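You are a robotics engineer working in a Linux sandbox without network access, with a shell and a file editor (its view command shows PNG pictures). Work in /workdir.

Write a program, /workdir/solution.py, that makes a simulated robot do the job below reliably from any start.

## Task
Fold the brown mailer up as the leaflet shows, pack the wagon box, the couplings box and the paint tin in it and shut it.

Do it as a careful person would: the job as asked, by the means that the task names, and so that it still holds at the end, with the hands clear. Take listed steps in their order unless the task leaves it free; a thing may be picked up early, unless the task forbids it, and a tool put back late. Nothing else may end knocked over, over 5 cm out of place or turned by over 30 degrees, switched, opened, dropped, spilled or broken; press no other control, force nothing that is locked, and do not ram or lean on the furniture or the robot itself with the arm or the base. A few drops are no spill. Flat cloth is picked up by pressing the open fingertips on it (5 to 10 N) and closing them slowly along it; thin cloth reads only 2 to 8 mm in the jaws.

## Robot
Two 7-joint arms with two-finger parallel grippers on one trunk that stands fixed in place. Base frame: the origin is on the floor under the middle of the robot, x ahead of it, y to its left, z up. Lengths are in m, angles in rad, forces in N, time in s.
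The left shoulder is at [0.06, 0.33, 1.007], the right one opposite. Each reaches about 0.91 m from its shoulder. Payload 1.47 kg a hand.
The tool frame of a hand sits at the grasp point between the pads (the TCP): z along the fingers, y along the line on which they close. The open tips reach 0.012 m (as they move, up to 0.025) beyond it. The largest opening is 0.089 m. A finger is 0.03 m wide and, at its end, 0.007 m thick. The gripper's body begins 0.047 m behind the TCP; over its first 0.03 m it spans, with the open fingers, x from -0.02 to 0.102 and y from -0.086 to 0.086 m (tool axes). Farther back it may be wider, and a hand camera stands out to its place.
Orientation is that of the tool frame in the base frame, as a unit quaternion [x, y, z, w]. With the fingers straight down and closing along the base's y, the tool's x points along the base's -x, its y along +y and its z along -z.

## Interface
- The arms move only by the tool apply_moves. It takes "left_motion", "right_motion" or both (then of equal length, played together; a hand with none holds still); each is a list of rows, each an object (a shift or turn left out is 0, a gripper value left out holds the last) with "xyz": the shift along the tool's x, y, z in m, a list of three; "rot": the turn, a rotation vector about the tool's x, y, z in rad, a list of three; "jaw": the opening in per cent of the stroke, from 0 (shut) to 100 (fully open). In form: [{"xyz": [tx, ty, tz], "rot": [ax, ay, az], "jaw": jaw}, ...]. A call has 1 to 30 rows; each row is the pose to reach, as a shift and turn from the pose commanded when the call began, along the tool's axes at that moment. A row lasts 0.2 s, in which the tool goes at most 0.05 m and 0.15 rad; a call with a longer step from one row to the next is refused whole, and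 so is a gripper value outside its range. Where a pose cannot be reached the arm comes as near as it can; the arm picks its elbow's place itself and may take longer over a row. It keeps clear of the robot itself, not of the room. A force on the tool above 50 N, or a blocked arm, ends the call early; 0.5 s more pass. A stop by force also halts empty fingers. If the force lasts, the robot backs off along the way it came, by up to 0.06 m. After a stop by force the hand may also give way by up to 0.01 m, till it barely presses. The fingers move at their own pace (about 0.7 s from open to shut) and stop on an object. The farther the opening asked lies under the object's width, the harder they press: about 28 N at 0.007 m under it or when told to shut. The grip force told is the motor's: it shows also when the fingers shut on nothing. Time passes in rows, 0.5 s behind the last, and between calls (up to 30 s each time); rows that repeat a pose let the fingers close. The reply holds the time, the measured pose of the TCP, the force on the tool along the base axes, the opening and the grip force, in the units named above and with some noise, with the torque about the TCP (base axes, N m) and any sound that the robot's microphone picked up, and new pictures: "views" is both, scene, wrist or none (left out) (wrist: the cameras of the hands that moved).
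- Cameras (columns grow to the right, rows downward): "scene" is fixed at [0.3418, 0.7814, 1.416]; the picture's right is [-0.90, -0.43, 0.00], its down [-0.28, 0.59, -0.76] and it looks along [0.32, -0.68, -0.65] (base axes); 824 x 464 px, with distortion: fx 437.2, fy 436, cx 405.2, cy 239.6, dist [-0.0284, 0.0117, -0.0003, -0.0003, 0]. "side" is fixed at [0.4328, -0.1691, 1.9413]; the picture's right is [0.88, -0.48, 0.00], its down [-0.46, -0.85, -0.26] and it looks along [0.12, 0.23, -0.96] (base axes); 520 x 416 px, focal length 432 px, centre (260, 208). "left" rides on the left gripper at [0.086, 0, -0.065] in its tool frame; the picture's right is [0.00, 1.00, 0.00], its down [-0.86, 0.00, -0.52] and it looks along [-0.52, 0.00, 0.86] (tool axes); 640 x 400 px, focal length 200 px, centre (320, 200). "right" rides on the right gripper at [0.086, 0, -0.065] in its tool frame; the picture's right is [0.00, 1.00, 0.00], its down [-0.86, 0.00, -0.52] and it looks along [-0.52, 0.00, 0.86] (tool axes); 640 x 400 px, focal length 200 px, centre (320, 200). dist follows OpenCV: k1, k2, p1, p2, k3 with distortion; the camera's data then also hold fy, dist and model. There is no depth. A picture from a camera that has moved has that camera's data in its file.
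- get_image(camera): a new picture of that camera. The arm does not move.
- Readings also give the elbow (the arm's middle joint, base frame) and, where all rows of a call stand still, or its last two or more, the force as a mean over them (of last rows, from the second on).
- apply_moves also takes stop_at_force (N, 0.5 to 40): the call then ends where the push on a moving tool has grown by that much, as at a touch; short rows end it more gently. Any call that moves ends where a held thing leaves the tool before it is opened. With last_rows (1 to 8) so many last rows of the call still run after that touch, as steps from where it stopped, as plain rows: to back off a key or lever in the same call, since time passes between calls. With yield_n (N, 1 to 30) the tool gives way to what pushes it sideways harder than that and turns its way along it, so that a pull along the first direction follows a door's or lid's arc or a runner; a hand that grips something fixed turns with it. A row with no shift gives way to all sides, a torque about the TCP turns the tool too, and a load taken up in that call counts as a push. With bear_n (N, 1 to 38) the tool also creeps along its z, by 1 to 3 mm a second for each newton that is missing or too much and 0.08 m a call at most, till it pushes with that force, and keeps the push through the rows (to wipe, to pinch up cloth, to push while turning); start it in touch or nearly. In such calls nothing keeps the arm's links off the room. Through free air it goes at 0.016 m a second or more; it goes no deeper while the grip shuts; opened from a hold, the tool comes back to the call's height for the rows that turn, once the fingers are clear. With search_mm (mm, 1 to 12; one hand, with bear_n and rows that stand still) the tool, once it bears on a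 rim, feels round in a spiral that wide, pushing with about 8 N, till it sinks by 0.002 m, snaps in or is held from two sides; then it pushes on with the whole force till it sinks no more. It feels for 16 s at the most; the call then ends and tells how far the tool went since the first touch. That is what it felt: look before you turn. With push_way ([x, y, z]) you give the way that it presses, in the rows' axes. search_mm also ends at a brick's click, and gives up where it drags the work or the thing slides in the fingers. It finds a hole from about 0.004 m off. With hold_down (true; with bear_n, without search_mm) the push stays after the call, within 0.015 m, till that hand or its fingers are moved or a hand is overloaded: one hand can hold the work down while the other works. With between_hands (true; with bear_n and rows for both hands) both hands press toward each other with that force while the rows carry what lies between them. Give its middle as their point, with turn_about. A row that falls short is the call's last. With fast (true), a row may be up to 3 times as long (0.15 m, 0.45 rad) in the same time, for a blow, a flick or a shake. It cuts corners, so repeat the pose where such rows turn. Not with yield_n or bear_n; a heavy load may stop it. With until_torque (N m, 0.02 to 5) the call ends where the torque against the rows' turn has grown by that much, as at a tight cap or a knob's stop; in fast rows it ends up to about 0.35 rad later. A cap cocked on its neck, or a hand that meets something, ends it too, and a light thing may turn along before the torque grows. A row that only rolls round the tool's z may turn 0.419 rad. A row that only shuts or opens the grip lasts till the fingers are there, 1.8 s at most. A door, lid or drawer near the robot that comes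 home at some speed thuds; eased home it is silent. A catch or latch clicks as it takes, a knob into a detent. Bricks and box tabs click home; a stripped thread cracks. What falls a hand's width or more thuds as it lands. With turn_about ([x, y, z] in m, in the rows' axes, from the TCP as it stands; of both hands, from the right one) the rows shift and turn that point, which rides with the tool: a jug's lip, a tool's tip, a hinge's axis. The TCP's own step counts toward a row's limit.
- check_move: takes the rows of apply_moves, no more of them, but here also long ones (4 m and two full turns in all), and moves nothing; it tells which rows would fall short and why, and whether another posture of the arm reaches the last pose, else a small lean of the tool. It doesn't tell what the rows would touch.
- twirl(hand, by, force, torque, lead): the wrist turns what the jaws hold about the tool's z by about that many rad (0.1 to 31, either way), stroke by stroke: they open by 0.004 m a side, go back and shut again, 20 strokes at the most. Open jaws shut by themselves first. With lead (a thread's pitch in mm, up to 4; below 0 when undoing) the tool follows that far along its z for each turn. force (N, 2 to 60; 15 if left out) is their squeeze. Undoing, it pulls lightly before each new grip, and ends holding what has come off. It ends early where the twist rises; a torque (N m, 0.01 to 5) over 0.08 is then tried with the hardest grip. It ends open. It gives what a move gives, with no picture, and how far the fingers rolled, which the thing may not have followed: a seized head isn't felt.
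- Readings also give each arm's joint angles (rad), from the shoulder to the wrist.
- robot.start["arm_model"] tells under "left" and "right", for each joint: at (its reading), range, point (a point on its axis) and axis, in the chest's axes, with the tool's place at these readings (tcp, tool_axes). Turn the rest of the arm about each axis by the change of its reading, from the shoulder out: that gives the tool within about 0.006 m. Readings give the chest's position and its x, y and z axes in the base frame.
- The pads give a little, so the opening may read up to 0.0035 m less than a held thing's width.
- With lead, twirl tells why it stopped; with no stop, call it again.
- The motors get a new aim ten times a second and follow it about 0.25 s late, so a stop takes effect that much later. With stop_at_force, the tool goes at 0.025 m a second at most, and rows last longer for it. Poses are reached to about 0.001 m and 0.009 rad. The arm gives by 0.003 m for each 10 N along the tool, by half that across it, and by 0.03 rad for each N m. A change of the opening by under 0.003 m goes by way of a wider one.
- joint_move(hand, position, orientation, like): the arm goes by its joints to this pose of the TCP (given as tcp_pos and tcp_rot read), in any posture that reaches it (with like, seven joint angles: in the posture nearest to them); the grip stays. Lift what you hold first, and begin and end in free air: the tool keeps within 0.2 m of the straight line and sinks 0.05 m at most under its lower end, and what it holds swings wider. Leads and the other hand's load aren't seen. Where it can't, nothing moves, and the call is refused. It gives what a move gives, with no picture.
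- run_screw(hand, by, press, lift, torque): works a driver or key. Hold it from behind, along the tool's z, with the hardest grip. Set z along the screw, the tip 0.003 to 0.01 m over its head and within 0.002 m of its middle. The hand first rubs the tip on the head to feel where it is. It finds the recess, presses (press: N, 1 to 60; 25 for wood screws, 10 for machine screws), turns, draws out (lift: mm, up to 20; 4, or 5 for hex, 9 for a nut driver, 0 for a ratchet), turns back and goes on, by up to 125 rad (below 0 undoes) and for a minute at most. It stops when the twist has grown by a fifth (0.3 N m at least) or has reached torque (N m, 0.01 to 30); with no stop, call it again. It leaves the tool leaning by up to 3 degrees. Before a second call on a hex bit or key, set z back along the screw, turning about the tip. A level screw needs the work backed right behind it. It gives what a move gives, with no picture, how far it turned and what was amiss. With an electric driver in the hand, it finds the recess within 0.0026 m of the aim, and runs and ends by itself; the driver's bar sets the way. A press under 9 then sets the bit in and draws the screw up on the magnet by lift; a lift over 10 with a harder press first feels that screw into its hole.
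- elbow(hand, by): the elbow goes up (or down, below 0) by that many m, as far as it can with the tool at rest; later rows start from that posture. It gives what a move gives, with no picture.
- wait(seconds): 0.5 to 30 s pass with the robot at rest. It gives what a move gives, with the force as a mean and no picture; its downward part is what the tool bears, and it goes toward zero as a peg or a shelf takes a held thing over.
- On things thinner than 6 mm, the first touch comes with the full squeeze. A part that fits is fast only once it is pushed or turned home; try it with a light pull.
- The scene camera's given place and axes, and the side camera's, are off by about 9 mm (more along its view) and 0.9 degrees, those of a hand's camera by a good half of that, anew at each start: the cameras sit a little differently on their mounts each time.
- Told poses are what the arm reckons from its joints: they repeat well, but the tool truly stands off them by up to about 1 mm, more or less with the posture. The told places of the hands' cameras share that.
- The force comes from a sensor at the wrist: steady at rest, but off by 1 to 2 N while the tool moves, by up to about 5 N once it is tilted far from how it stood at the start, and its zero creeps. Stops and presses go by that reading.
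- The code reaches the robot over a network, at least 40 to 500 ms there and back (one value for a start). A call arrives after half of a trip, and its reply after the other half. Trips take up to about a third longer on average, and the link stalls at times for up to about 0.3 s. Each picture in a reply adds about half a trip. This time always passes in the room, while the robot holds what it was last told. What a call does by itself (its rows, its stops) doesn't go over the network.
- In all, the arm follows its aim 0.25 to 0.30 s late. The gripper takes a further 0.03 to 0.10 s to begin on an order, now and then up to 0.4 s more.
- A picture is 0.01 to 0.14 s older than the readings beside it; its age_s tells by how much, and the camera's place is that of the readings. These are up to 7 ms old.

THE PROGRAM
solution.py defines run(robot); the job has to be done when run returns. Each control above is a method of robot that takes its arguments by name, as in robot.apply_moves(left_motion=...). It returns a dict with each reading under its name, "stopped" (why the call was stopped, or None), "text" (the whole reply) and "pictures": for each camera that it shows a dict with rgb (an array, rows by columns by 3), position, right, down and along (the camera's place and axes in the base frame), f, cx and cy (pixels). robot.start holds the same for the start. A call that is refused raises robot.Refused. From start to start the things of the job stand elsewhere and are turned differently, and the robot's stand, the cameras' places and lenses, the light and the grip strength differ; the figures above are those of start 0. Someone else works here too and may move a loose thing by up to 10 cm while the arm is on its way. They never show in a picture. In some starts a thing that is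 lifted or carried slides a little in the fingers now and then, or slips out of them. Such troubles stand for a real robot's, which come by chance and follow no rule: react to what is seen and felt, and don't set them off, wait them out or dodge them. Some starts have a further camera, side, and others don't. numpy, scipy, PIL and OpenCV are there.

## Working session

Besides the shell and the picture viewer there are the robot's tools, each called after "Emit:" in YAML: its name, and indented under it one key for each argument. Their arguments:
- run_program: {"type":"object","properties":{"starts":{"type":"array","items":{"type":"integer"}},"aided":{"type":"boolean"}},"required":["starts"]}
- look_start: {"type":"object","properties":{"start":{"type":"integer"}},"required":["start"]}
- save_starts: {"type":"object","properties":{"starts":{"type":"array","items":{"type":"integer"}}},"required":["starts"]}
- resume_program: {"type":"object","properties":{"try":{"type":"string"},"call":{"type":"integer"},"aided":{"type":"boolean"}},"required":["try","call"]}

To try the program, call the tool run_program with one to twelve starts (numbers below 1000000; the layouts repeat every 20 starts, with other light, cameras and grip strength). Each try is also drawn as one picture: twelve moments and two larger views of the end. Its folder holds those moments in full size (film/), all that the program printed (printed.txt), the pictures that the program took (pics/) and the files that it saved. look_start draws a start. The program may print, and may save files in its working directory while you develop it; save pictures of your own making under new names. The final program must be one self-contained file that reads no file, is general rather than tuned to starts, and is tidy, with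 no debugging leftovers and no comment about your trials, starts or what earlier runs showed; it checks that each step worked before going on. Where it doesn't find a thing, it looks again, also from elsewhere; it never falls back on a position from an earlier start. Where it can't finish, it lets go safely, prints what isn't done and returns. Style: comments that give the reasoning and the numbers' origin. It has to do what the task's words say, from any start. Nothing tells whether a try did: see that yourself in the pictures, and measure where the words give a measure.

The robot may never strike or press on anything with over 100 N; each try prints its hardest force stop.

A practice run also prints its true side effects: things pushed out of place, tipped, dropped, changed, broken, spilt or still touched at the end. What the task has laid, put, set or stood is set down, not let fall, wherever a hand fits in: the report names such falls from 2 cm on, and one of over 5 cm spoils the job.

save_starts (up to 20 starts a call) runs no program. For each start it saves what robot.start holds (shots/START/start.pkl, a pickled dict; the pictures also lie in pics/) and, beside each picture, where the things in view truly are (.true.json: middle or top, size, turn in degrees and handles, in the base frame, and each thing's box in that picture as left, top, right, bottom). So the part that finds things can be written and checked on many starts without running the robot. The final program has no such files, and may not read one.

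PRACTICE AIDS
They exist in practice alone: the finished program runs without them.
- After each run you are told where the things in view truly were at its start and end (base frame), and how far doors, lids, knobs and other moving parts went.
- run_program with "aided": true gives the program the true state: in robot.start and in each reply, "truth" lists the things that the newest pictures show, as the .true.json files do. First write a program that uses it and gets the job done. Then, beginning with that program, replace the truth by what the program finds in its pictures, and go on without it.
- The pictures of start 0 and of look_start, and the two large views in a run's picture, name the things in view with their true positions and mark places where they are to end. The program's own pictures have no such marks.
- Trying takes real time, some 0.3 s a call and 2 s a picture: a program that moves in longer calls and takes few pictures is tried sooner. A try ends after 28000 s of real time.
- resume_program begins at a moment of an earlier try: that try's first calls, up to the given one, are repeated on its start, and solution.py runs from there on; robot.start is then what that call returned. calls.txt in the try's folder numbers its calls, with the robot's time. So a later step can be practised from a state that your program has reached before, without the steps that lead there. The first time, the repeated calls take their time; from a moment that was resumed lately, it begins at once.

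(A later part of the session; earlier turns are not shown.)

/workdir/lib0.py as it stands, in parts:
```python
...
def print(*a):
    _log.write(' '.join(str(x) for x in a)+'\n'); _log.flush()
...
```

Emit:
run_program:
  starts: [7,0,9,13,2,8]
  aided: true

```text
start 7: the program ran to its end; ended at 404 s after 179 calls; force stops 1, the hardest at 50 N; side effects: mailer is still touched; mailer left front ear is still touched; mailer left back ear is still touched; mailer left inner is still touched; picture: runs/056_start7/film.png
truly, at the start (base frame, m): brown mailer middle [0.361, 0.179, 0.741], turned -74.0 degrees; wagon box middle [0.565, -0.185, 0.761], turned 157.0 degrees; brown mailer inside top [0.365, 0.18, 0.743], turned -74.0 degrees; couplings box middle [0.592, -0.109, 0.756], turned 146.0 degrees; paint tin middle [0.643, -0.051, 0.761], turned 153.0 degrees; brown mailer back wall middle [0.445, 0.203, 0.741], turned to -0.0 degrees (shut 90.0, open 0.0); brown mailer left back ear middle [0.412, 0.313, 0.741], turned to 0.0 degrees (shut 90.0, open 0.0); brown mailer lid middle [0.527, 0.226, 0.741], turned to -0.0 degrees (shut 90.0, open 0.0); brown mailer left outer wall middle [0.327, 0.298, 0.741], turned to -0.0 degrees (shut 90.0, open 0.0); brown mailer right back ear middle [0.475, 0.092, 0.741], turned to 0.0 degrees (shut 90.0, open 0.0); brown mailer right inner wall middle [0.413, -0.005, 0.741], turned to 0.0 degrees (shut 90.0, open 0.0); brown mailer front wall middle [0.278, 0.155, 0.741], turned to 0.0 degrees (shut 90.0, open 0.0); brown mailer left lid wing middle [0.499, 0.327, 0.741], turned to 0.0 degrees (shut 90.0, open 0.0); brown mailer right outer wall middle [0.395, 0.059, 0.741], turned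 to -0.0 degrees (shut 90.0, open 0.0); goods board middle [0.599, -0.118, 0.743], turned 153.0 degrees; brown mailer left wall top middle [0.318, 0.331, 0.741], turned to 0.0 degrees (shut 90.0, open 0.0)
truly, at the end (base frame, m): brown mailer middle [0.427, 0.208, 0.742], turned -91.0 degrees; wagon box middle [0.565, -0.185, 0.761], turned 157.0 degrees; brown mailer inside top [0.431, 0.208, 0.743], turned -91.0 degrees; couplings box middle [0.592, -0.109, 0.756], turned 146.0 degrees; paint tin middle [0.643, -0.051, 0.761], turned 153.0 degrees; brown mailer left front ear middle [0.395, 0.297, 0.772], turned to 91.5 degrees (shut 90.0, open 0.0); brown mailer left back ear middle [0.463, 0.296, 0.773], turned to 91.8 degrees (shut 90.0, open 0.0); brown mailer left inner wall middle [0.428, 0.33, 0.749], turned to 75.1 degrees (shut 90.0, open 0.0); brown mailer right inner wall middle [0.426, 0.121, 0.773], turned to 95.3 degrees (shut 90.0, open 0.0); brown mailer left outer wall middle [0.428, 0.332, 0.741], turned to -0.0 degrees (shut 90.0, open 0.0); brown mailer right outer wall middle [0.426, 0.114, 0.772], turned to 89.5 degrees (shut 90.0, open 0.0); brown mailer right wall top middle [0.426, 0.117, 0.803], turned to 84.0 degrees (shut 90.0, open 0.0); brown mailer right back ear middle [0.461, 0.117, 0.773], turned to 89.4 degrees (shut 90.0, open 0.0); brown mailer right front ear middle [0.393, 0.118, 0.772], turned to 89.5 degrees (shut 90.0, open 0.0); brown mailer back wall middle [0.487, 0.207, 0.772], turned to 84.0 degrees (shut 90.0, open 0.0); brown mailer front wall middle [0.369, 0.208, 0.772], turned to 86.4 degrees (shut 90.0, open 0.0)
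truly, parts that move: brown mailer back wall turns from 90 (shut) to 0 (open) degrees: -0 at the start, -0 to 132.1 on the way, 84 at the end; brown mailer left back ear turns from 90 (shut) to 0 (open) degrees: 0 at the start, 0 to 147.5 on the way, 91.8 at the end; brown mailer lid turns from 90 (shut) to 0 (open) degrees: -0 at the start, -53.5 to 26.8 on the way, -24.1 at the end; brown mailer left outer wall turns from 90 (shut) to 0 (open) degrees: -0 at the start, -0 to 7.6 on the way, -0 at the end; brown mailer right back ear turns from 90 (shut) to 0 (open) degrees: 0 at the start, 0 to 146.3 on the way, 89.4 at the end; brown mailer right inner wall turns from 90 (shut) to 0 (open) degrees: 0 at the start, 0 to 101.6 on the way, 95.3 at the end; brown mailer front wall turns from 90 (shut) to 0 (open) degrees: 0 at the start, 0 to 136 on the way, 86.4 at the end; brown mailer left lid wing turns from 90 (shut) to 0 (open) degrees: 0 at the start, 0 to 0.1 on the way, 0.1 at the end

start 0: the program ran to its end; ended at 84 s after 60 calls; force stops 0; side effects: mailer flap is still touched; mailer right side is still touched; picture: runs/056_start0/film.png
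truly, at the start (base frame, m): brown mailer middle [0.564, 0.236, 0.741], turned -76.0 degrees; wagon box middle [0.673, -0.213, 0.761], turned 163.0 degrees; brown mailer inside top [0.568, 0.237, 0.743], turned -76.0 degrees; couplings box middle [0.693, -0.135, 0.756], turned 151.0 degrees; paint tin middle [0.739, -0.072, 0.761], turned 158.0 degrees; brown mailer front wall middle [0.48, 0.216, 0.741], turned to 0.0 degrees (shut 90.0, open 0.0); brown mailer right front ear middle [0.508, 0.105, 0.741], turned to -0.0 degrees (shut 90.0, open 0.0); brown mailer left front ear middle [0.454, 0.328, 0.741], turned to -0.0 degrees (shut 90.0, open 0.0); brown mailer right outer wall middle [0.593, 0.116, 0.741], turned to -0.0 degrees (shut 90.0, open 0.0); brown mailer right wall top middle [0.601, 0.083, 0.741], turned to 0.0 degrees (shut 90.0, open 0.0); brown mailer left outer wall middle [0.535, 0.357, 0.741], turned to -0.0 degrees (shut 90.0, open 0.0); brown mailer right inner wall middle [0.609, 0.051, 0.741], turned to 0.0 degrees (shut 90.0, open 0.0); brown mailer left wall top middle [0.527, 0.39, 0.741], turned to 0.0 degrees (shut 90.0, open 0.0); brown mailer back wall middle [0.649, 0.257, 0.741], turned to -0.0 degrees (shut 90.0, open 0.0); brown mailer right back ear middle [0.675, 0.145, 0.741], turned to 0.0 degrees (shut 90.0, open 0.0); brown mailer left inner wall middle [0.519, 0.422, 0.741], turned to 0.0 degrees (shut 90.0, open 0.0)
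truly, at the end (base frame, m): brown mailer middle [0.501, 0.216, 0.742], turned -87.0 degrees; wagon box middle [0.673, -0.213, 0.761], turned 163.0 degrees; brown mailer inside top [0.505, 0.217, 0.743], turned -87.0 degrees; couplings box middle [0.693, -0.135, 0.756], turned 151.0 degrees; paint tin middle [0.739, -0.072, 0.761], turned 158.0 degrees; brown mailer right wall top middle [0.51, 0.059, 0.741], turned to 0.9 degrees (shut 90.0, open 0.0); brown mailer right outer wall middle [0.508, 0.093, 0.741], turned to -0.0 degrees (shut 90.0, open 0.0); brown mailer tuck flap middle [0.753, 0.231, 0.761], turned to 1.6 degrees (shut 90.0, open 0.0); brown mailer right inner wall middle [0.512, 0.026, 0.742], turned to 0.1 degrees (shut 90.0, open 0.0); brown mailer lid middle [0.673, 0.227, 0.751], turned to 4.1 degrees (shut 90.0, open 0.0); brown mailer right front ear middle [0.422, 0.097, 0.742], turned to 0.2 degrees (shut 90.0, open 0.0); brown mailer right lid wing middle [0.679, 0.122, 0.751], turned to 0.0 degrees (shut 90.0, open 0.0); brown mailer right back ear middle [0.593, 0.107, 0.743], turned to 0.1 degrees (shut 90.0, open 0.0); brown mailer left lid wing middle [0.667, 0.331, 0.751], turned to 0.1 degrees (shut 90.0, open 0.0); brown mailer back wall middle [0.588, 0.222, 0.743], turned to 2.5 degrees (shut 90.0, open 0.0); brown mailer front wall middle [0.414, 0.211, 0.742], turned to 0.2 degrees (shut 90.0, open 0.0)
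truly, parts that move: brown mailer front wall turns from 90 (shut) to 0 (open) degrees: 0 at the start, 0 to 0.2 on the way, 0.2 at the end; brown mailer right front ear turns from 90 (shut) to 0 (open) degrees: -0 at the start, -0 to 0.2 on the way, 0.2 at the end; brown mailer left front ear turns from 90 (shut) to 0 (open) degrees: -0 at the start, -0 to 0.1 on the way, 0.1 at the end; brown mailer right outer wall turns from 90 (shut) to 0 (open) degrees: -0 at the start, -0.1 to 0.1 on the way, -0 at the end; brown mailer right wall top turns from 90 (shut) to 0 (open) degrees: 0 at the start, -0.1 to 0.9 on the way, 0.9 at the end; brown mailer left outer wall turns from 90 (shut) to 0 (open) degrees: -0 at the start, -0 to -0 on the way, 0 at the end; brown mailer right inner wall turns from 90 (shut) to 0 (open) degrees: 0 at the start, 0 to 0.1 on the way, 0.1 at the end; brown mailer left wall top turns from 90 (shut) to 0 (open) degrees: 0 at the start, 0 to 0 on the way, 0 at the end

start 9: the program ran to its end; ended at 134 s after 84 calls; force stops 0; side effects: mailer flap is still touched; mailer right side is still touched; picture: runs/056_start9/film.png
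truly, at the start (base frame, m): brown mailer middle [0.689, 0.263, 0.741], turned 122.0 degrees; wagon box middle [0.609, -0.276, 0.761], turned -175.0 degrees; brown mailer inside top [0.686, 0.26, 0.743], turned 122.0 degrees; couplings box middle [0.598, -0.196, 0.756], turned 174.0 degrees; paint tin middle [0.617, -0.121, 0.761], turned -179.0 degrees; brown mailer right lid wing middle [0.487, 0.259, 0.741], turned to 0.0 degrees (shut 90.0, open 0.0); brown mailer tuck flap middle [0.474, 0.127, 0.741], turned to -0.0 degrees (shut 90.0, open 0.0); brown mailer lid middle [0.543, 0.171, 0.741], turned to -0.0 degrees (shut 90.0, open 0.0); goods board middle [0.608, -0.201, 0.743], turned -179.0 degrees; brown mailer right back ear middle [0.555, 0.314, 0.741], turned to 0.0 degrees (shut 90.0, open 0.0); brown mailer back wall middle [0.615, 0.216, 0.741], turned to -0.0 degrees (shut 90.0, open 0.0); brown mailer left lid wing middle [0.598, 0.082, 0.741], turned to 0.0 degrees (shut 90.0, open 0.0); brown mailer right outer wall middle [0.623, 0.368, 0.741], turned to -0.0 degrees (shut 90.0, open 0.0); brown mailer right wall top middle [0.605, 0.396, 0.741], turned to 0.0 degrees (shut 90.0, open 0.0); brown mailer left back ear middle [0.678, 0.12, 0.741], turned to 0.0 degrees (shut 90.0, open 0.0); brown mailer right inner wall middle [0.587, 0.424, 0.741], turned to 0.0 degrees (shut 90.0, open 0.0)
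truly, at the end (base frame, m): brown mailer middle [0.508, 0.229, 0.742], turned -101.0 degrees; wagon box middle [0.609, -0.276, 0.761], turned -175.0 degrees; brown mailer inside top [0.512, 0.228, 0.743], turned -101.0 degrees; couplings box middle [0.598, -0.196, 0.756], turned 174.0 degrees; paint tin middle [0.617, -0.121, 0.761], turned -179.0 degrees; brown mailer right wall top middle [0.477, 0.074, 0.741], turned to 1.0 degrees (shut 90.0, open 0.0); brown mailer right outer wall middle [0.484, 0.107, 0.741], turned to 0.1 degrees (shut 90.0, open 0.0); brown mailer tuck flap middle [0.756, 0.179, 0.764], turned to 3.3 degrees (shut 90.0, open 0.0); brown mailer right inner wall middle [0.471, 0.041, 0.742], turned to 0.1 degrees (shut 90.0, open 0.0); brown mailer lid middle [0.677, 0.195, 0.752], turned to 4.9 degrees (shut 90.0, open 0.0); brown mailer right front ear middle [0.402, 0.133, 0.742], turned to 0.3 degrees (shut 90.0, open 0.0); brown mailer right lid wing middle [0.657, 0.092, 0.752], turned to 0.3 degrees (shut 90.0, open 0.0); brown mailer right back ear middle [0.57, 0.099, 0.743], turned to 0.3 degrees (shut 90.0, open 0.0); brown mailer back wall middle [0.594, 0.212, 0.743], turned to 2.6 degrees (shut 90.0, open 0.0); brown mailer left lid wing middle [0.698, 0.297, 0.752], turned to 0.3 degrees (shut 90.0, open 0.0); brown mailer front wall middle [0.423, 0.246, 0.742], turned to 0.0 degrees (shut 90.0, open 0.0)
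truly, parts that move: brown mailer right lid wing turns from 90 (shut) to 0 (open) degrees: 0 at the start, 0 to 0.3 on the way, 0.3 at the end; brown mailer tuck flap turns from 90 (shut) to 0 (open) degrees: -0 at the start, -0.1 to 3.3 on the way, 3.3 at the end; brown mailer lid turns from 90 (shut) to 0 (open) degrees: -0 at the start, -0 to 4.9 on the way, 4.9 at the end; brown mailer right back ear turns from 90 (shut) to 0 (open) degrees: 0 at the start, 0 to 0.3 on the way, 0.3 at the end; brown mailer back wall turns from 90 (shut) to 0 (open) degrees: -0 at the start, -0.1 to 2.6 on the way, 2.6 at the end; brown mailer left lid wing turns from 90 (shut) to 0 (open) degrees: 0 at the start, 0 to 0.4 on the way, 0.3 at the end; brown mailer right outer wall turns from 90 (shut) to 0 (open) degrees: -0 at the start, -0.1 to 0.1 on the way, 0.1 at the end; brown mailer right wall top turns from 90 (shut) to 0 (open) degrees: 0 at the start, -0.1 to 1 on the way, 1 at the end

start 13: the program ran to its end; ended at 382 s after 185 calls; force stops 1, the hardest at 50 N; side effects: mailer is still touched; mailer left back ear is still touched; picture: runs/056_start13/film.png
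truly, at the start (base frame, m): brown mailer middle [0.341, 0.262, 0.741], turned -64.0 degrees; wagon box middle [0.448, -0.068, 0.761], turned -14.0 degrees; brown mailer inside top [0.345, 0.264, 0.743], turned -64.0 degrees; couplings box middle [0.433, -0.147, 0.756], turned -25.0 degrees; paint tin middle [0.39, -0.212, 0.761], turned -18.0 degrees; brown mailer back wall middle [0.42, 0.3, 0.741], turned to -0.0 degrees (shut 90.0, open 0.0); brown mailer lid middle [0.497, 0.337, 0.741], turned to -0.0 degrees (shut 90.0, open 0.0); brown mailer right back ear middle [0.468, 0.196, 0.741], turned to 0.0 degrees (shut 90.0, open 0.0); brown mailer right lid wing middle [0.542, 0.243, 0.741], turned to 0.0 degrees (shut 90.0, open 0.0); brown mailer right outer wall middle [0.395, 0.151, 0.741], turned to -0.0 degrees (shut 90.0, open 0.0); brown mailer left back ear middle [0.369, 0.403, 0.741], turned to 0.0 degrees (shut 90.0, open 0.0); brown mailer left lid wing middle [0.452, 0.431, 0.741], turned to 0.0 degrees (shut 90.0, open 0.0); brown mailer tuck flap middle [0.571, 0.372, 0.741], turned to -0.0 degrees (shut 90.0, open 0.0); goods board middle [0.425, -0.139, 0.743], turned -18.0 degrees; brown mailer right wall top middle [0.409, 0.12, 0.741], turned to 0.0 degrees (shut 90.0, open 0.0); brown mailer left outer wall middle [0.288, 0.374, 0.741], turned to -0.0 degrees (shut 90.0, open 0.0)
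truly, at the end (base frame, m): brown mailer middle [0.455, 0.255, 0.741], turned -89.0 degrees; wagon box middle [0.448, -0.068, 0.761], turned -14.0 degrees; brown mailer inside top [0.459, 0.255, 0.743], turned -89.0 degrees; couplings box middle [0.433, -0.147, 0.756], turned -25.0 degrees; paint tin middle [0.39, -0.212, 0.761], turned -18.0 degrees; brown mailer right inner wall middle [0.456, 0.169, 0.773], turned to 97.4 degrees (shut 90.0, open 0.0); brown mailer left back ear middle [0.49, 0.342, 0.773], turned to 98.6 degrees (shut 90.0, open 0.0); brown mailer left inner wall middle [0.454, 0.376, 0.75], turned to 54.2 degrees (shut 90.0, open 0.0); brown mailer right outer wall middle [0.456, 0.162, 0.772], turned to 89.5 degrees (shut 90.0, open 0.0); brown mailer left outer wall middle [0.454, 0.379, 0.742], turned to 1.1 degrees (shut 90.0, open 0.0); brown mailer right wall top middle [0.456, 0.165, 0.803], turned to 81.9 degrees (shut 90.0, open 0.0); brown mailer right back ear middle [0.491, 0.166, 0.773], turned to 89.4 degrees (shut 90.0, open 0.0); brown mailer back wall middle [0.516, 0.256, 0.772], turned to 83.1 degrees (shut 90.0, open 0.0); brown mailer left wall top middle [0.454, 0.408, 0.746], turned to 122.1 degrees (shut 90.0, open 0.0); brown mailer left front ear middle [0.369, 0.369, 0.742], turned to 0.4 degrees (shut 90.0, open 0.0); brown mailer front wall middle [0.369, 0.255, 0.742], turned to 0.3 degrees (shut 90.0, open 0.0)
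truly, parts that move: brown mailer back wall turns from 90 (shut) to 0 (open) degrees: -0 at the start, -0 to 133.4 on the way, 83.1 at the end; brown mailer lid turns from 90 (shut) to 0 (open) degrees: -0 at the start, -53.5 to 25.2 on the way, -23.9 at the end; brown mailer right back ear turns from 90 (shut) to 0 (open) degrees: 0 at the start, 0 to 145.9 on the way, 89.4 at the end; brown mailer right lid wing turns from 90 (shut) to 0 (open) degrees: 0 at the start, 0 to 0.2 on the way, 0.1 at the end; brown mailer right outer wall turns from 90 (shut) to 0 (open) degrees: -0 at the start, -0.1 to 90.4 on the way, 89.5 at the end; brown mailer left back ear turns from 90 (shut) to 0 (open) degrees: 0 at the start, 0 to 147 on the way, 98.6 at the end; brown mailer left lid wing turns from 90 (shut) to 0 (open) degrees: 0 at the start, -0.1 to 0.1 on the way, -0.1 at the end; brown mailer tuck flap turns from 90 (shut) to 0 (open) degrees: -0 at the start, -0 to 42.7 on the way, 18.4 at the end

start 2: the program ran to its end; ended at 73 s after 45 calls; force stops 1, the hardest at 50 N; side effects: mailer right side is still touched; picture: runs/056_start2/film.png
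truly, at the start (base frame, m): brown mailer middle [0.345, 0.181, 0.741], turned -78.0 degrees; wagon box middle [0.347, -0.136, 0.761], turned 90.0 degrees; brown mailer inside top [0.349, 0.181, 0.743], turned -78.0 degrees; couplings box middle [0.427, -0.131, 0.756], turned 79.0 degrees; paint tin middle [0.501, -0.156, 0.761], turned 86.0 degrees; goods board middle [0.422, -0.141, 0.743], turned 86.0 degrees; brown mailer back wall middle [0.431, 0.199, 0.741], turned to -0.0 degrees (shut 90.0, open 0.0); brown mailer lid middle [0.514, 0.216, 0.741], turned to -0.0 degrees (shut 90.0, open 0.0); brown mailer left back ear middle [0.406, 0.311, 0.741], turned to 0.0 degrees (shut 90.0, open 0.0); brown mailer right inner wall middle [0.385, -0.006, 0.741], turned to 0.0 degrees (shut 90.0, open 0.0); brown mailer right back ear middle [0.453, 0.086, 0.741], turned to 0.0 degrees (shut 90.0, open 0.0); brown mailer left outer wall middle [0.32, 0.302, 0.741], turned to -0.0 degrees (shut 90.0, open 0.0); brown mailer left lid wing middle [0.493, 0.318, 0.741], turned to 0.0 degrees (shut 90.0, open 0.0); brown mailer right outer wall middle [0.371, 0.059, 0.741], turned to -0.0 degrees (shut 90.0, open 0.0); brown mailer right lid wing middle [0.536, 0.114, 0.741], turned to 0.0 degrees (shut 90.0, open 0.0); brown mailer front wall middle [0.26, 0.163, 0.741], turned to 0.0 degrees (shut 90.0, open 0.0)
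truly, at the end (base frame, m): brown mailer middle [0.443, 0.238, 0.742], turned -88.0 degrees; wagon box middle [0.347, -0.136, 0.761], turned 90.0 degrees; brown mailer inside top [0.447, 0.239, 0.743], turned -88.0 degrees; couplings box middle [0.427, -0.131, 0.756], turned 79.0 degrees; paint tin middle [0.501, -0.156, 0.761], turned 86.0 degrees; brown mailer right wall top middle [0.448, 0.081, 0.742], turned to 1.0 degrees (shut 90.0, open 0.0); brown mailer right outer wall middle [0.447, 0.114, 0.741], turned to -0.0 degrees (shut 90.0, open 0.0); brown mailer tuck flap middle [0.697, 0.246, 0.754], turned to 1.0 degrees (shut 90.0, open 0.0); brown mailer right inner wall middle [0.449, 0.047, 0.742], turned to 0.1 degrees (shut 90.0, open 0.0); brown mailer right front ear middle [0.361, 0.121, 0.742], turned to 0.9 degrees (shut 90.0, open 0.0); brown mailer lid middle [0.616, 0.244, 0.746], turned to 4.9 degrees (shut 90.0, open 0.0); brown mailer right lid wing middle [0.619, 0.139, 0.746], turned to 0.2 degrees (shut 90.0, open 0.0); brown mailer right back ear middle [0.532, 0.126, 0.742], turned to 0.5 degrees (shut 90.0, open 0.0); mailer leaflet middle [0.85, 0.171, 0.873], turned -100.0 degrees; brown mailer front wall middle [0.357, 0.236, 0.742], turned to 0.1 degrees (shut 90.0, open 0.0); brown mailer left lid wing middle [0.613, 0.348, 0.746], turned to 0.1 degrees (shut 90.0, open 0.0)
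truly, parts that move: brown mailer back wall turns from 90 (shut) to 0 (open) degrees: -0 at the start, -0 to 8.5 on the way, 8.5 at the end; brown mailer lid turns from 90 (shut) to 0 (open) degrees: -0 at the start, -0 to 23.9 on the way, 4.9 at the end; brown mailer left back ear turns from 90 (shut) to 0 (open) degrees: 0 at the start, 0 to 0 on the way, 0 at the end; brown mailer right inner wall turns from 90 (shut) to 0 (open) degrees: 0 at the start, 0 to 0.2 on the way, 0.1 at the end; brown mailer right back ear turns from 90 (shut) to 0 (open) degrees: 0 at the start, 0 to 0.5 on the way, 0.5 at the end; brown mailer left outer wall turns from 90 (shut) to 0 (open) degrees: -0 at the start, -0 to -0 on the way, 0 at the end; brown mailer left lid wing turns from 90 (shut) to 0 (open) degrees: 0 at the start, 0 to 0.1 on the way, 0.1 at the end; brown mailer right outer wall turns from 90 (shut) to 0 (open) degrees: -0 at the start, -0.1 to -0 on the way, -0 at the end

start 8: the program ran to its end; ended at 11 s after 5 calls; force stops 1, the hardest at 50 N; side effects: mailer right side is still touched; mailer left inner is still touched; picture: runs/056_start8/film.png
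truly, at the start (base frame, m): brown mailer middle [0.356, 0.154, 0.741], turned -118.0 degrees; wagon box middle [0.468, -0.232, 0.761], turned -124.0 degrees; brown mailer inside top [0.359, 0.152, 0.743], turned -118.0 degrees; couplings box middle [0.398, -0.191, 0.756], turned -135.0 degrees; paint tin middle [0.351, -0.129, 0.761], turned -128.0 degrees; brown mailer back wall middle [0.433, 0.113, 0.741], turned to -0.0 degrees (shut 90.0, open 0.0); brown mailer lid middle [0.509, 0.074, 0.741], turned to -0.0 degrees (shut 90.0, open 0.0); brown mailer left back ear middle [0.485, 0.216, 0.741], turned to 0.0 degrees (shut 90.0, open 0.0); goods board middle [0.408, -0.186, 0.743], turned -128.0 degrees; brown mailer left lid wing middle [0.557, 0.166, 0.741], turned to 0.0 degrees (shut 90.0, open 0.0); brown mailer left outer wall middle [0.413, 0.264, 0.741], turned to -0.0 degrees (shut 90.0, open 0.0); brown mailer right back ear middle [0.378, 0.012, 0.741], turned to 0.0 degrees (shut 90.0, open 0.0); brown mailer right lid wing middle [0.461, -0.019, 0.741], turned to 0.0 degrees (shut 90.0, open 0.0); brown mailer left wall top middle [0.429, 0.294, 0.741], turned to 0.0 degrees (shut 90.0, open 0.0); brown mailer tuck flap middle [0.581, 0.036, 0.741], turned to -0.0 degrees (shut 90.0, open 0.0); brown mailer right outer wall middle [0.298, 0.044, 0.741], turned to -0.0 degrees (shut 90.0, open 0.0)
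truly, at the end (base frame, m): brown mailer middle [0.373, 0.172, 0.741], turned -115.0 degrees; wagon box middle [0.468, -0.232, 0.761], turned -124.0 degrees; brown mailer inside top [0.376, 0.171, 0.743], turned -115.0 degrees; couplings box middle [0.398, -0.191, 0.756], turned -135.0 degrees; paint tin middle [0.351, -0.129, 0.761], turned -128.0 degrees; brown mailer left inner wall middle [0.453, 0.346, 0.741], turned to 0.2 degrees (shut 90.0, open 0.0); brown mailer right outer wall middle [0.321, 0.06, 0.741], turned to -0.0 degrees (shut 90.0, open 0.0); brown mailer left wall top middle [0.439, 0.316, 0.741], turned to -0.2 degrees (shut 90.0, open 0.0); brown mailer right wall top middle [0.306, 0.029, 0.742], turned to 0.4 degrees (shut 90.0, open 0.0); brown mailer left outer wall middle [0.425, 0.285, 0.741], turned to 0.0 degrees (shut 90.0, open 0.0); brown mailer right inner wall middle [0.292, -0.001, 0.742], turned to 0.0 degrees (shut 90.0, open 0.0); brown mailer right back ear middle [0.402, 0.032, 0.742], turned to 0.2 degrees (shut 90.0, open 0.0); brown mailer right front ear middle [0.247, 0.104, 0.742], turned to 0.3 degrees (shut 90.0, open 0.0); brown mailer left front ear middle [0.343, 0.313, 0.742], turned to 0.0 degrees (shut 90.0, open 0.0); brown mailer left back ear middle [0.499, 0.241, 0.742], turned to 0.1 degrees (shut 90.0, open 0.0); brown mailer back wall middle [0.452, 0.136, 0.741], turned to -0.0 degrees (shut 90.0, open 0.0)
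truly, parts that move: brown mailer back wall turns from 90 (shut) to 0 (open) degrees: -0 at the start, -0 to -0 on the way, -0 at the end; brown mailer lid turns from 90 (shut) to 0 (open) degrees: -0 at the start, -0 to -0 on the way, -0 at the end; brown mailer left back ear turns from 90 (shut) to 0 (open) degrees: 0 at the start, 0 to 0.1 on the way, 0.1 at the end; brown mailer left lid wing turns from 90 (shut) to 0 (open) degrees: 0 at the start, 0 to 0 on the way, 0 at the end; brown mailer left outer wall turns from 90 (shut) to 0 (open) degrees: -0 at the start, -0 to -0 on the way, 0 at the end; brown mailer right back ear turns from 90 (shut) to 0 (open) degrees: 0 at the start, 0 to 0.2 on the way, 0.2 at the end; brown mailer right lid wing turns from 90 (shut) to 0 (open) degrees: 0 at the start, 0 to 0 on the way, 0 at the end; brown mailer left wall top turns from 90 (shut) to 0 (open) degrees: 0 at the start, -0.2 to 0 on the way, -0.2 at the end
```

```bash
cd /workdir; ./lg 056 8; ./lg 056 0 | cut -c1-200; ./lg 056 2| cut -c1-200;  ./lg 056 9| cut -c1-160
```

```text
runs/056_start8
slide 1 27.716373778417278 [-193 35.5 0] (array([-190., 0., 0]), array([124., 0., 0])) 59.92612660125724
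on blank t=10 L e[-1 1 4] F[0 -2 8] w0 R e[-1 -1 4] F[1 -1 6] w0 | M[0 0 1] 0 0
TROUBLE stopped in row 3 (left hand): the force on the tool passed its limit at 50 N (the readings are from after the stop)
17:50:05
runs/056_start0
slide 1 -13.778267110190257 [15 -67.8 0] (array([-55., 87., 0]), array([190., 0., 0])) 48.59562722677009
on blank t=10 L e[0 1 4] F[0 -1 6] w0 R e[-1 1 4] F[-1 0 3] w0 | M[0 1 1] 0 0
slid t=13 L e[-1 2 4] F[-1 2 6] w0 R e[0 0 1] F[0 1 2] w0 | M[11 -41 2] -4 0
miss [4.3 26.1 0] 10.541873499509904
slide 1 -10.541873499509904 [1.9 -25.9 0] (array([-55., 87., 0]), array([190., 0., 0])) 48.59562722677009
on blank t=19 L e[0 1 4] F[-2 -2 6] w0 R e[0 1 4] F[1 0 6] w0 | M[0 1 1] -1 0
slid t=21 L e[-1 2 4] F[-1 2 6] w0 R e[1 3 4] F[2 3 6] w0 | M[0 -13 1] -4 0
miss [7.2 11 0] 6.890214817327831
slide 1 -6.890214817327859 [-1.3 -10.5 0] (array([-55., 87., 0]), array([190., 0., 0])) 48.59562722677009
on blank t=27 L e[0 2 4] F[1 -1 7] w0 R e[-1 1 4] F[0 0 7] w0 | M[0 1 1] 0 0
slid t=29 L e[-1 3 4] F[-2 1 7] w0 R e[1 3 4] F[2 3 6] w0 | M[-3 -4 1] -2 0
miss [5.1 5.9 0] 4.320819791005533
slide 1 -4.320819791005533 [-1 -5.7 0] (array([-55., 87., 0]), array([190., 0., 0])) 48.59562722677009
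on blank t=35 L e[0 0 4] F[0 0 5] w0 R e[0 1 4] F[0 1 4] w0 | M[0 0 1] 0 0
slid t=36 L e[-1 1 4] F[-1 0 5] w0 R e[0 2 4] F[2 2 5] w0 | M[-1 -2 1] -1 0
miss [3.6 3.1 0] 2.626534645547565
LOOK cal t=47 [0 0 0] 0.0 
LOOK cal t=56 [0 0 0] 0.0 
held t=80 R e[-4 3 15] F[0 -1 21] w0 | M[-1 0 2] 0 0
pushed t=83 L e[-3 4 3] F[0 7 2] w89 R e[-4 3 15] F[0 -2 22] w0 | M[-1 -1 2] 0 0
HEARD ['left hand out of reach, approached as far as the arm can: row 4 (row 4: the arm is stretched; short by 0.009 m and 0.017 rad)']
SHORT left [34 235.6 41] for [38 204.5 122.9] [0.168, 1.304, 0.087, 0.489, -0.058, 1.47, -1.312] [-1.9 8 0.3] [1 -3.4 22.3]
TROUBLE the left hand fell short ['run:715', 'back_wall:352', 'go:181']
17:50:05
runs/056_start2
slide 1 -11.98922638876374 [-23.9 113.3 0] (array([-35., 253., 0]), array([190., 0., 0])) 125.00000000000009
on blank t=10 L e[0 1 3] F[-1 1 5] w0 R e[0 0 4] F[2 -3 7] w0 | M[0 0 2] 0 0
slid t=12 L e[0 -1 3] F[-1 -4 8] w0 R e[0 0 3] F[1 -2 8] w0 | M[-26 88 2] -7 0
miss [15.9 -24.3 0] 4.667324773770986
slide 1 -4.667324773770986 [-9 25.3 0] (array([-35., 253., 0]), array([190., 0., 0])) 125.00000000000003
on blank t=20 L e[-1 2 3] F[-1 -1 5] w0 R e[-1 1 4] F[1 0 4] w0 | M[0 0 2] 0 0
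slid t=22 L e[0 0 3] F[-1 -3 6] w0 R e[-1 0 3] F[3 -1 7] w0 | M[-12 20 2] -4 0
miss [2.3 -4.8 0] 1.1233304901627434
LOOK cal t=32 [-0.1 0.2 0] -0.1 
LOOK cal t=42 [0 0 0] 0.0 
held t=66 R e[-4 3 14] F[2 -2 22] w0 | M[0 0 1] 0 0
pushed t=69 L e[-2 4 2] F[-1 8 0] w89 R e[-4 3 14] F[1 -2 23] w0 | M[0 -1 2] 0 0
28 t=71 L e[-3 4 3] F[-2 7 2] w89 R e[-4 2 14] F[1 -3 22] w0 | bw=8 l=24 tf=8 M[0 -2 2] 1 0
TROUBLE stopped in row 4 (left hand): the force on the tool passed its limit at 50 N (the readings are from after the stop)
17:50:05
runs/056_start9
slide 0.35 147.88994067750724 [29.4 67.7 0] (array([124., 0., 0]), array([-35., 253., 0])) 52.20831093569063
on blank t=10 L e[0 -1 3] F[1 0 6] w0 R e[0 0 4] F[1 0 7] w0 | M[0 0 1] 0 0
slid t=13 L e[0 -2 3] F[1 -2 7] w0 R e[0 2 3] F[1 3 8] w0 | M[25 10 2] 29 0
miss [-47.4 3.2 0] -23.003798708087885
slide 0.5 119.1322601484676 [59.4 40.2 0] (array([-55., -87., 0]), array([55., 172., 0])) 72.68504768125189
on blank t=21 L e[0 0 3] F[0 0 4] w0 R e[0 -1 4] F[1 1 5] w0 | M[0 0 1] 0 0
slid t=23 L e[-1 -1 3] F[-2 -1 5] w0 R e[0 -1 4] F[3 1 6] w0 | M[13 0 2] 19 0
miss [-76.6 33.2 0] -40.20513279968054
slide 0.5 99.77126287391434 [75.9 19.1 0] (array([-55., -87., 0]), array([55., 172., 0])) 61.585802958785735
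on blank t=32 L e[-1 0 3] F[2 0 5] w0 R e[0 -1 4] F[1 0 4] w0 | M[-1 0 1] 0 0
slid t=34 L e[0 0 3] F[-1 -1 4] w0 R e[-1 0 4] F[3 1 8] w0 | M[5 -2 2] 16 0
miss [-75.9 39.2 0] -34.505674348137546
slide 0.7 84.3913057850948 [89.9 -0.7 0] (array([-124., 0., 0]), array([55., 172., 0])) 19.442251538445475
on blank t=44 L e[-1 1 3] F[0 0 4] w0 R e[-1 -1 4] F[1 0 4] w0 | M[0 0 1] 0 0
slid t=47 L e[-1 -1 3] F[-2 1 4] w0 R e[-1 2 4] F[1 2 6] w0 | M[15 -18 2] 17 0
miss [-91 61.3 0] -41.78812627825886
slide 0.7 67.10551801378728 [94.4 -8.6 0] (array([-190., 0., 0]), array([124., 0., 0])) 22.157062616971345
on blank t=56 L e[-1 0 3] F[-1 0 2] w0 R e[-1 -1 4] F[1 1 5] w0 | M[0 -1 1] 0 0
slid t=60 L e[0 0 2] F[-1 0 2] w0 R e[0 -2 4] F[-1 -1 5] w0 | M[84 -4 2] 31 0
miss [-29.8 7.4 0] -15.92105425426729
slide 1 36.052709658403444 [37.1 -18 0] (array([-190., 0., 0]), array([55., 0., 0])) 54.772954944436606
on blank t=68 L e[-1 0 3] F[0 -1 4] w0 R e[-1 1 4] F[1 0 4] w0 | M[0 0 1] 0 0
slid t=70 L e[-1 0 2] F[-1 0 4] w0 R e[-2 -1 4] F[-1 -1 5] w0 | M[47 -9 2] 17 0
miss [-21 12.4 0] -19.026643975354943
slide 1 19.026643975354972 [4.3 -8.2 0] (array([-190., 0., 0]), array([55., 0., 0])) 55.0
on blank t=78 L e[0 1 3] F[0 -1 5] w0 R e[0 0 4] F[1 0 6] w0 | M[0 0 1] 0 0
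slid t=79 L e[0 2 3] F[-1 2 6] w0 R e[-2 -2 4] F[-2 -2 6] w0 | M[14 -3 1] 7 0
miss [-7.6 5 0] -11.866381132992984
LOOK cal t=91 [0 0 0] 0.0 
LOOK cal t=101 [0 0 0] 0.0 
held t=129 L e[2 -1 2] F[0 0 0] w89 R e[-5 2 15] F[1 -2 22] w0 | M[0 0 2] 0 0
pushed t=132 L e[0 3 5] F[-2 9 0] w89 R e[-5 2 15] F[2 -2 23] w0 | M[0 -1 2] 0 0
HEARD ['left hand out of reach, approached as far as the arm can: row 4 (row 4: the arm is stretched; short by 0.011 m and 0.035 rad)']
SHORT left [36.7 233.7 44.4] for [38 204.5 122.9] [0.265, 1.389, 0.01, 0.319, 0.0, 1.539, -1.508] [-2.2 9.2 1.1] [2.1 -3.2 23.5]
TROUBLE the left hand fell short ['run:715', 'back_wall:352', 'go:181']
17:50:05
```

```bash
cd /workdir; ./lq 056 7 | cut -c1-170 | tail -n +5 | grep -E "^(LOOK|TROUBLE|HEARD|miss|held|curl|off|raise|pushed|seat|pinch)" | tail -42; ./lq 056 13 | cut -c1-170 | sed -n '/LOOK back/,/LOOK front/p'; ./lq 056 13 | tail -4 | cut -c1-200; grep -h -A3 "passed its limit" runs/056_start{2,8}/printed.txt runs/056_start2/calls.txt | head
```

```text
miss [13.1 -23.8 0] 6.344852753831589
miss [4.6 -5.2 0] 1.8351206618646643
LOOK cal t=36 [-0.1 0 0] -0.0 
LOOK cal t=48 [0 0 0] 0.0 
held t=78 R e[-4 3 14] F[0 -3 24] w0 | M[0 0 1] 0 0
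pushed t=81 L e[-2 5 3] F[-1 10 2] w89 R e[-4 3 14] F[0 -3 25] w0 | M[0 -1 2] 0 0
off t=86 R e[-4 3 14] F[0 -3 24] w0 | l=8 M[-1 -3 2] 1 0
LOOK back t=110 [0.1 -2.9 0] 1.1 bw=132 l=11
held t=122 L e[0 11 15] F[1 5 26] w0 | bw=69 l=11 M[0 0 1] 0 0
pushed t=125 L e[0 11 15] F[1 6 26] w0 R e[-3 -8 2] F[1 -13 8] w44 | bw=69 l=11 M[0 0 1] 0 0
off t=130 L e[0 11 15] F[1 5 27] w0 R e[-1 2 0] F[-1 0 2] w41 | bw=69 fw=5 l=11 M[0 0 1] 0 0
LOOK front t=152 [0.3 -1.7 0] -0.0 bw=69 fw=136 l=11
off t=181 L e[-1 5 9] F[-2 0 19] w0 | bw=65 fw=71 l=11 M[0 1 1] 0 0
off t=190 L e[-1 5 9] F[-2 1 18] w0 | bw=65 fw=66 l=11 M[0 1 1] 0 0
LOOK earsR t=202 [0 0.1 0] 0.4 bw=65 fw=66 l=11
off t=224 R e[-5 5 14] F[-1 1 16] w0 | bw=65 fw=66 l=11 M[0 0 1] 0 0
off t=234 R e[-5 5 14] F[1 0 17] w0 | bw=65 fw=66 l=11 M[0 0 1] 0 0
LOOK earsL t=247 [-0.2 -0.2 0] -0.2 bw=65 fw=66 l=11
off t=273 R e[-2 1 3] F[0 0 5] w3 | bw=90 fw=66 l=-26 tf=18 M[1 0 2] 0 0
LOOK lidback t=288 [0 2.8 0] -1.5 bw=90 fw=66 l=-26 tf=18
pushed t=306 L e[0 6 10] F[-3 0 20] w0 R e[5 2 3] F[8 -1 8] w89 | bw=66 fw=66 M[-1 1 1] -1 0
curl t=313 L e[0 6 10] F[-3 0 20] w0 | bw=66 fw=66 M[-1 0 1] -1 0
off t=315 L e[0 6 10] F[-2 0 20] w0 | bw=66 fw=66 M[-1 0 1] -1 0
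raise t=324 L e[0 2 3] F[0 0 6] w89 | M[-1 0 2] -1 0
HEARD ['heard: click, click']
pinch t=338 L e[0 1 2] F[0 0 5] w62 R e[-1 1 -1] F[-2 0 0] w9 | bw=87 M[0 -2 2] -1 0 | heard: click, click
seat t=344 L e[0 1 2] F[0 0 4] w61 R e[-5 3 11] F[0 0 17] w0 | M[0 -2 1] -1 0
LOOK sideR t=360 [5.2 -5.5 0] -2.4 bw=87 fw=88 l=-24 tf=18
pushed t=382 L e[-6 1 3] F[-14 0 4] w89 R e[-3 3 13] F[4 -1 19] w0 | bw=87 fw=88 M[1 0 1] 0 0
curl t=388 R e[-2 3 13] F[5 -1 19] w0 | bw=84 fw=86 l=-24 M[3 -1 1] 1 0
off t=390 R e[-2 3 13] F[5 -1 20] w0 | bw=84 fw=86 l=-24 M[3 -1 1] 1 0
raise t=396 L e[1 -1 0] F[-1 0 1] w20 R e[-3 3 13] F[5 -1 18] w0 | bw=84 fw=86 M[3 -1 1] 1 0
TROUBLE stopped in row 2 (right hand): the force on the tool passed its limit at 50 N (the readings are from after the stop)
LOOK back t=112 [-0.5 -2.1 0] 1.0 bw=133 l=10
held t=123 L e[0 10 14] F[1 6 24] w0 | bw=70 l=10 M[0 0 1] 0 0
pushed t=126 L e[0 10 14] F[1 6 23] w0 R e[-2 -7 1] F[1 -8 3] w43 | bw=70 l=10 M[0 0 1] 0 0
12 t=127 L e[0 10 14] F[0 6 23] w0 R e[-1 -8 -3] F[0 -8 -2] w43 | bw=70 fw=11 l=10 M[0 0 1] 0 0
25 t=128 L e[0 10 14] F[0 6 24] w0 | bw=70 l=10 M[0 0 1] 0 0
off t=130 L e[0 10 14] F[0 6 24] w0 | bw=70 l=10 M[0 0 1] 0 0
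in t=132 L e[0 10 14] F[0 6 24] w0 | bw=70 l=10 M[0 0 1] 0 0
over t=135 L e[0 10 14] F[1 6 24] w0 | bw=70 l=10 M[0 0 1] 0 0
front t=144 | M[0 -2 1] 0 0
LOOK front t=150 [0.3 -1.4 0] -0.0 bw=70 l=10
mid t=379 L e[0 -1 1] F[-1 2 2] w48 R e[-2 5 13] F[3 -2 17] w0 | bw=83 M[3 1 1] 0 0
low t=381 L e[5 -1 3] F[7 -5 13] w16 R e[-3 5 14] F[2 -1 16] w0 | bw=83 M[3 1 1] 0 0
TROUBLE stopped in row 2 (right hand): the force on the tool passed its limit at 50 N (the readings are from after the stop)
17:50:13
```

```bash
cd /workdir; cat > lk.py <<'E'
import pickle,glob,cv2,numpy as np,sys
def load(f):
    d=pickle.load(open(f,'rb'))
    for c in d['pictures'].values(): c['rgb']=cv2.imdecode(c['png'],1)
    return d
if __name__=='__main__':
    ims=[]
    for f in sys.argv[1:]:
        d=load(f); print(f,len(d['truth']))
        ims+= [d['pictures'][h]['rgb'][:,:,::-1] for h in('left','right') if h in d['pictures']]
    while len(ims)%3: ims.append(ims[0]*0)
    cv2.imwrite('pics/t.png',np.vstack([np.hstack(ims[i:i+3]) for i in range(0,len(ims),3)]))
E
ls runs/056_start7/*.pkl | xargs -n1 basename | tr '\n' ' '; python lk.py runs/056_start7/look_{03,04,06,07,09,13}_*.pkl; grep -h TROUBLE runs/056_start{7,8}/log.txt | cut -c1-500; tail -5 runs/056_start8/calls.txt | cut -c1-300
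```

```text
look_00_slid.pkl look_01_slid.pkl look_02_cal.pkl look_03_cal.pkl look_04_cal.pkl look_05_cal.pkl look_06_goods.pkl look_07_goods.pkl look_08_back.pkl look_09_front.pkl look_10_earsR.pkl look_11_earsL.pkl look_12_lidback.pkl look_13_sideR.pkl runs/056_start7/look_03_cal.pkl 16
runs/056_start7/look_04_cal.pkl 16
runs/056_start7/look_06_goods.pkl 16
runs/056_start7/look_07_goods.pkl 16
runs/056_start7/look_09_front.pkl 16
runs/056_start7/look_13_sideR.pkl 16
TROUBLE stopped in row 2 (right hand): the force on the tool passed its limit at 50 N (the readings are from after the stop); the commanded pose is now the measured one ['run:721', 'side_wall:468', 'go:181']
TROUBLE stopped in row 3 (left hand): the force on the tool passed its limit at 50 N (the readings are from after the stop); the commanded pose is now the measured one ['run:707', 'slide_blank:277', 'go:181']
1 3.8 s joint_move
2 7.3 s joint_move
3 9.0 s apply_moves
4 10.1 s apply_moves
5 11.3 s apply_moves
```

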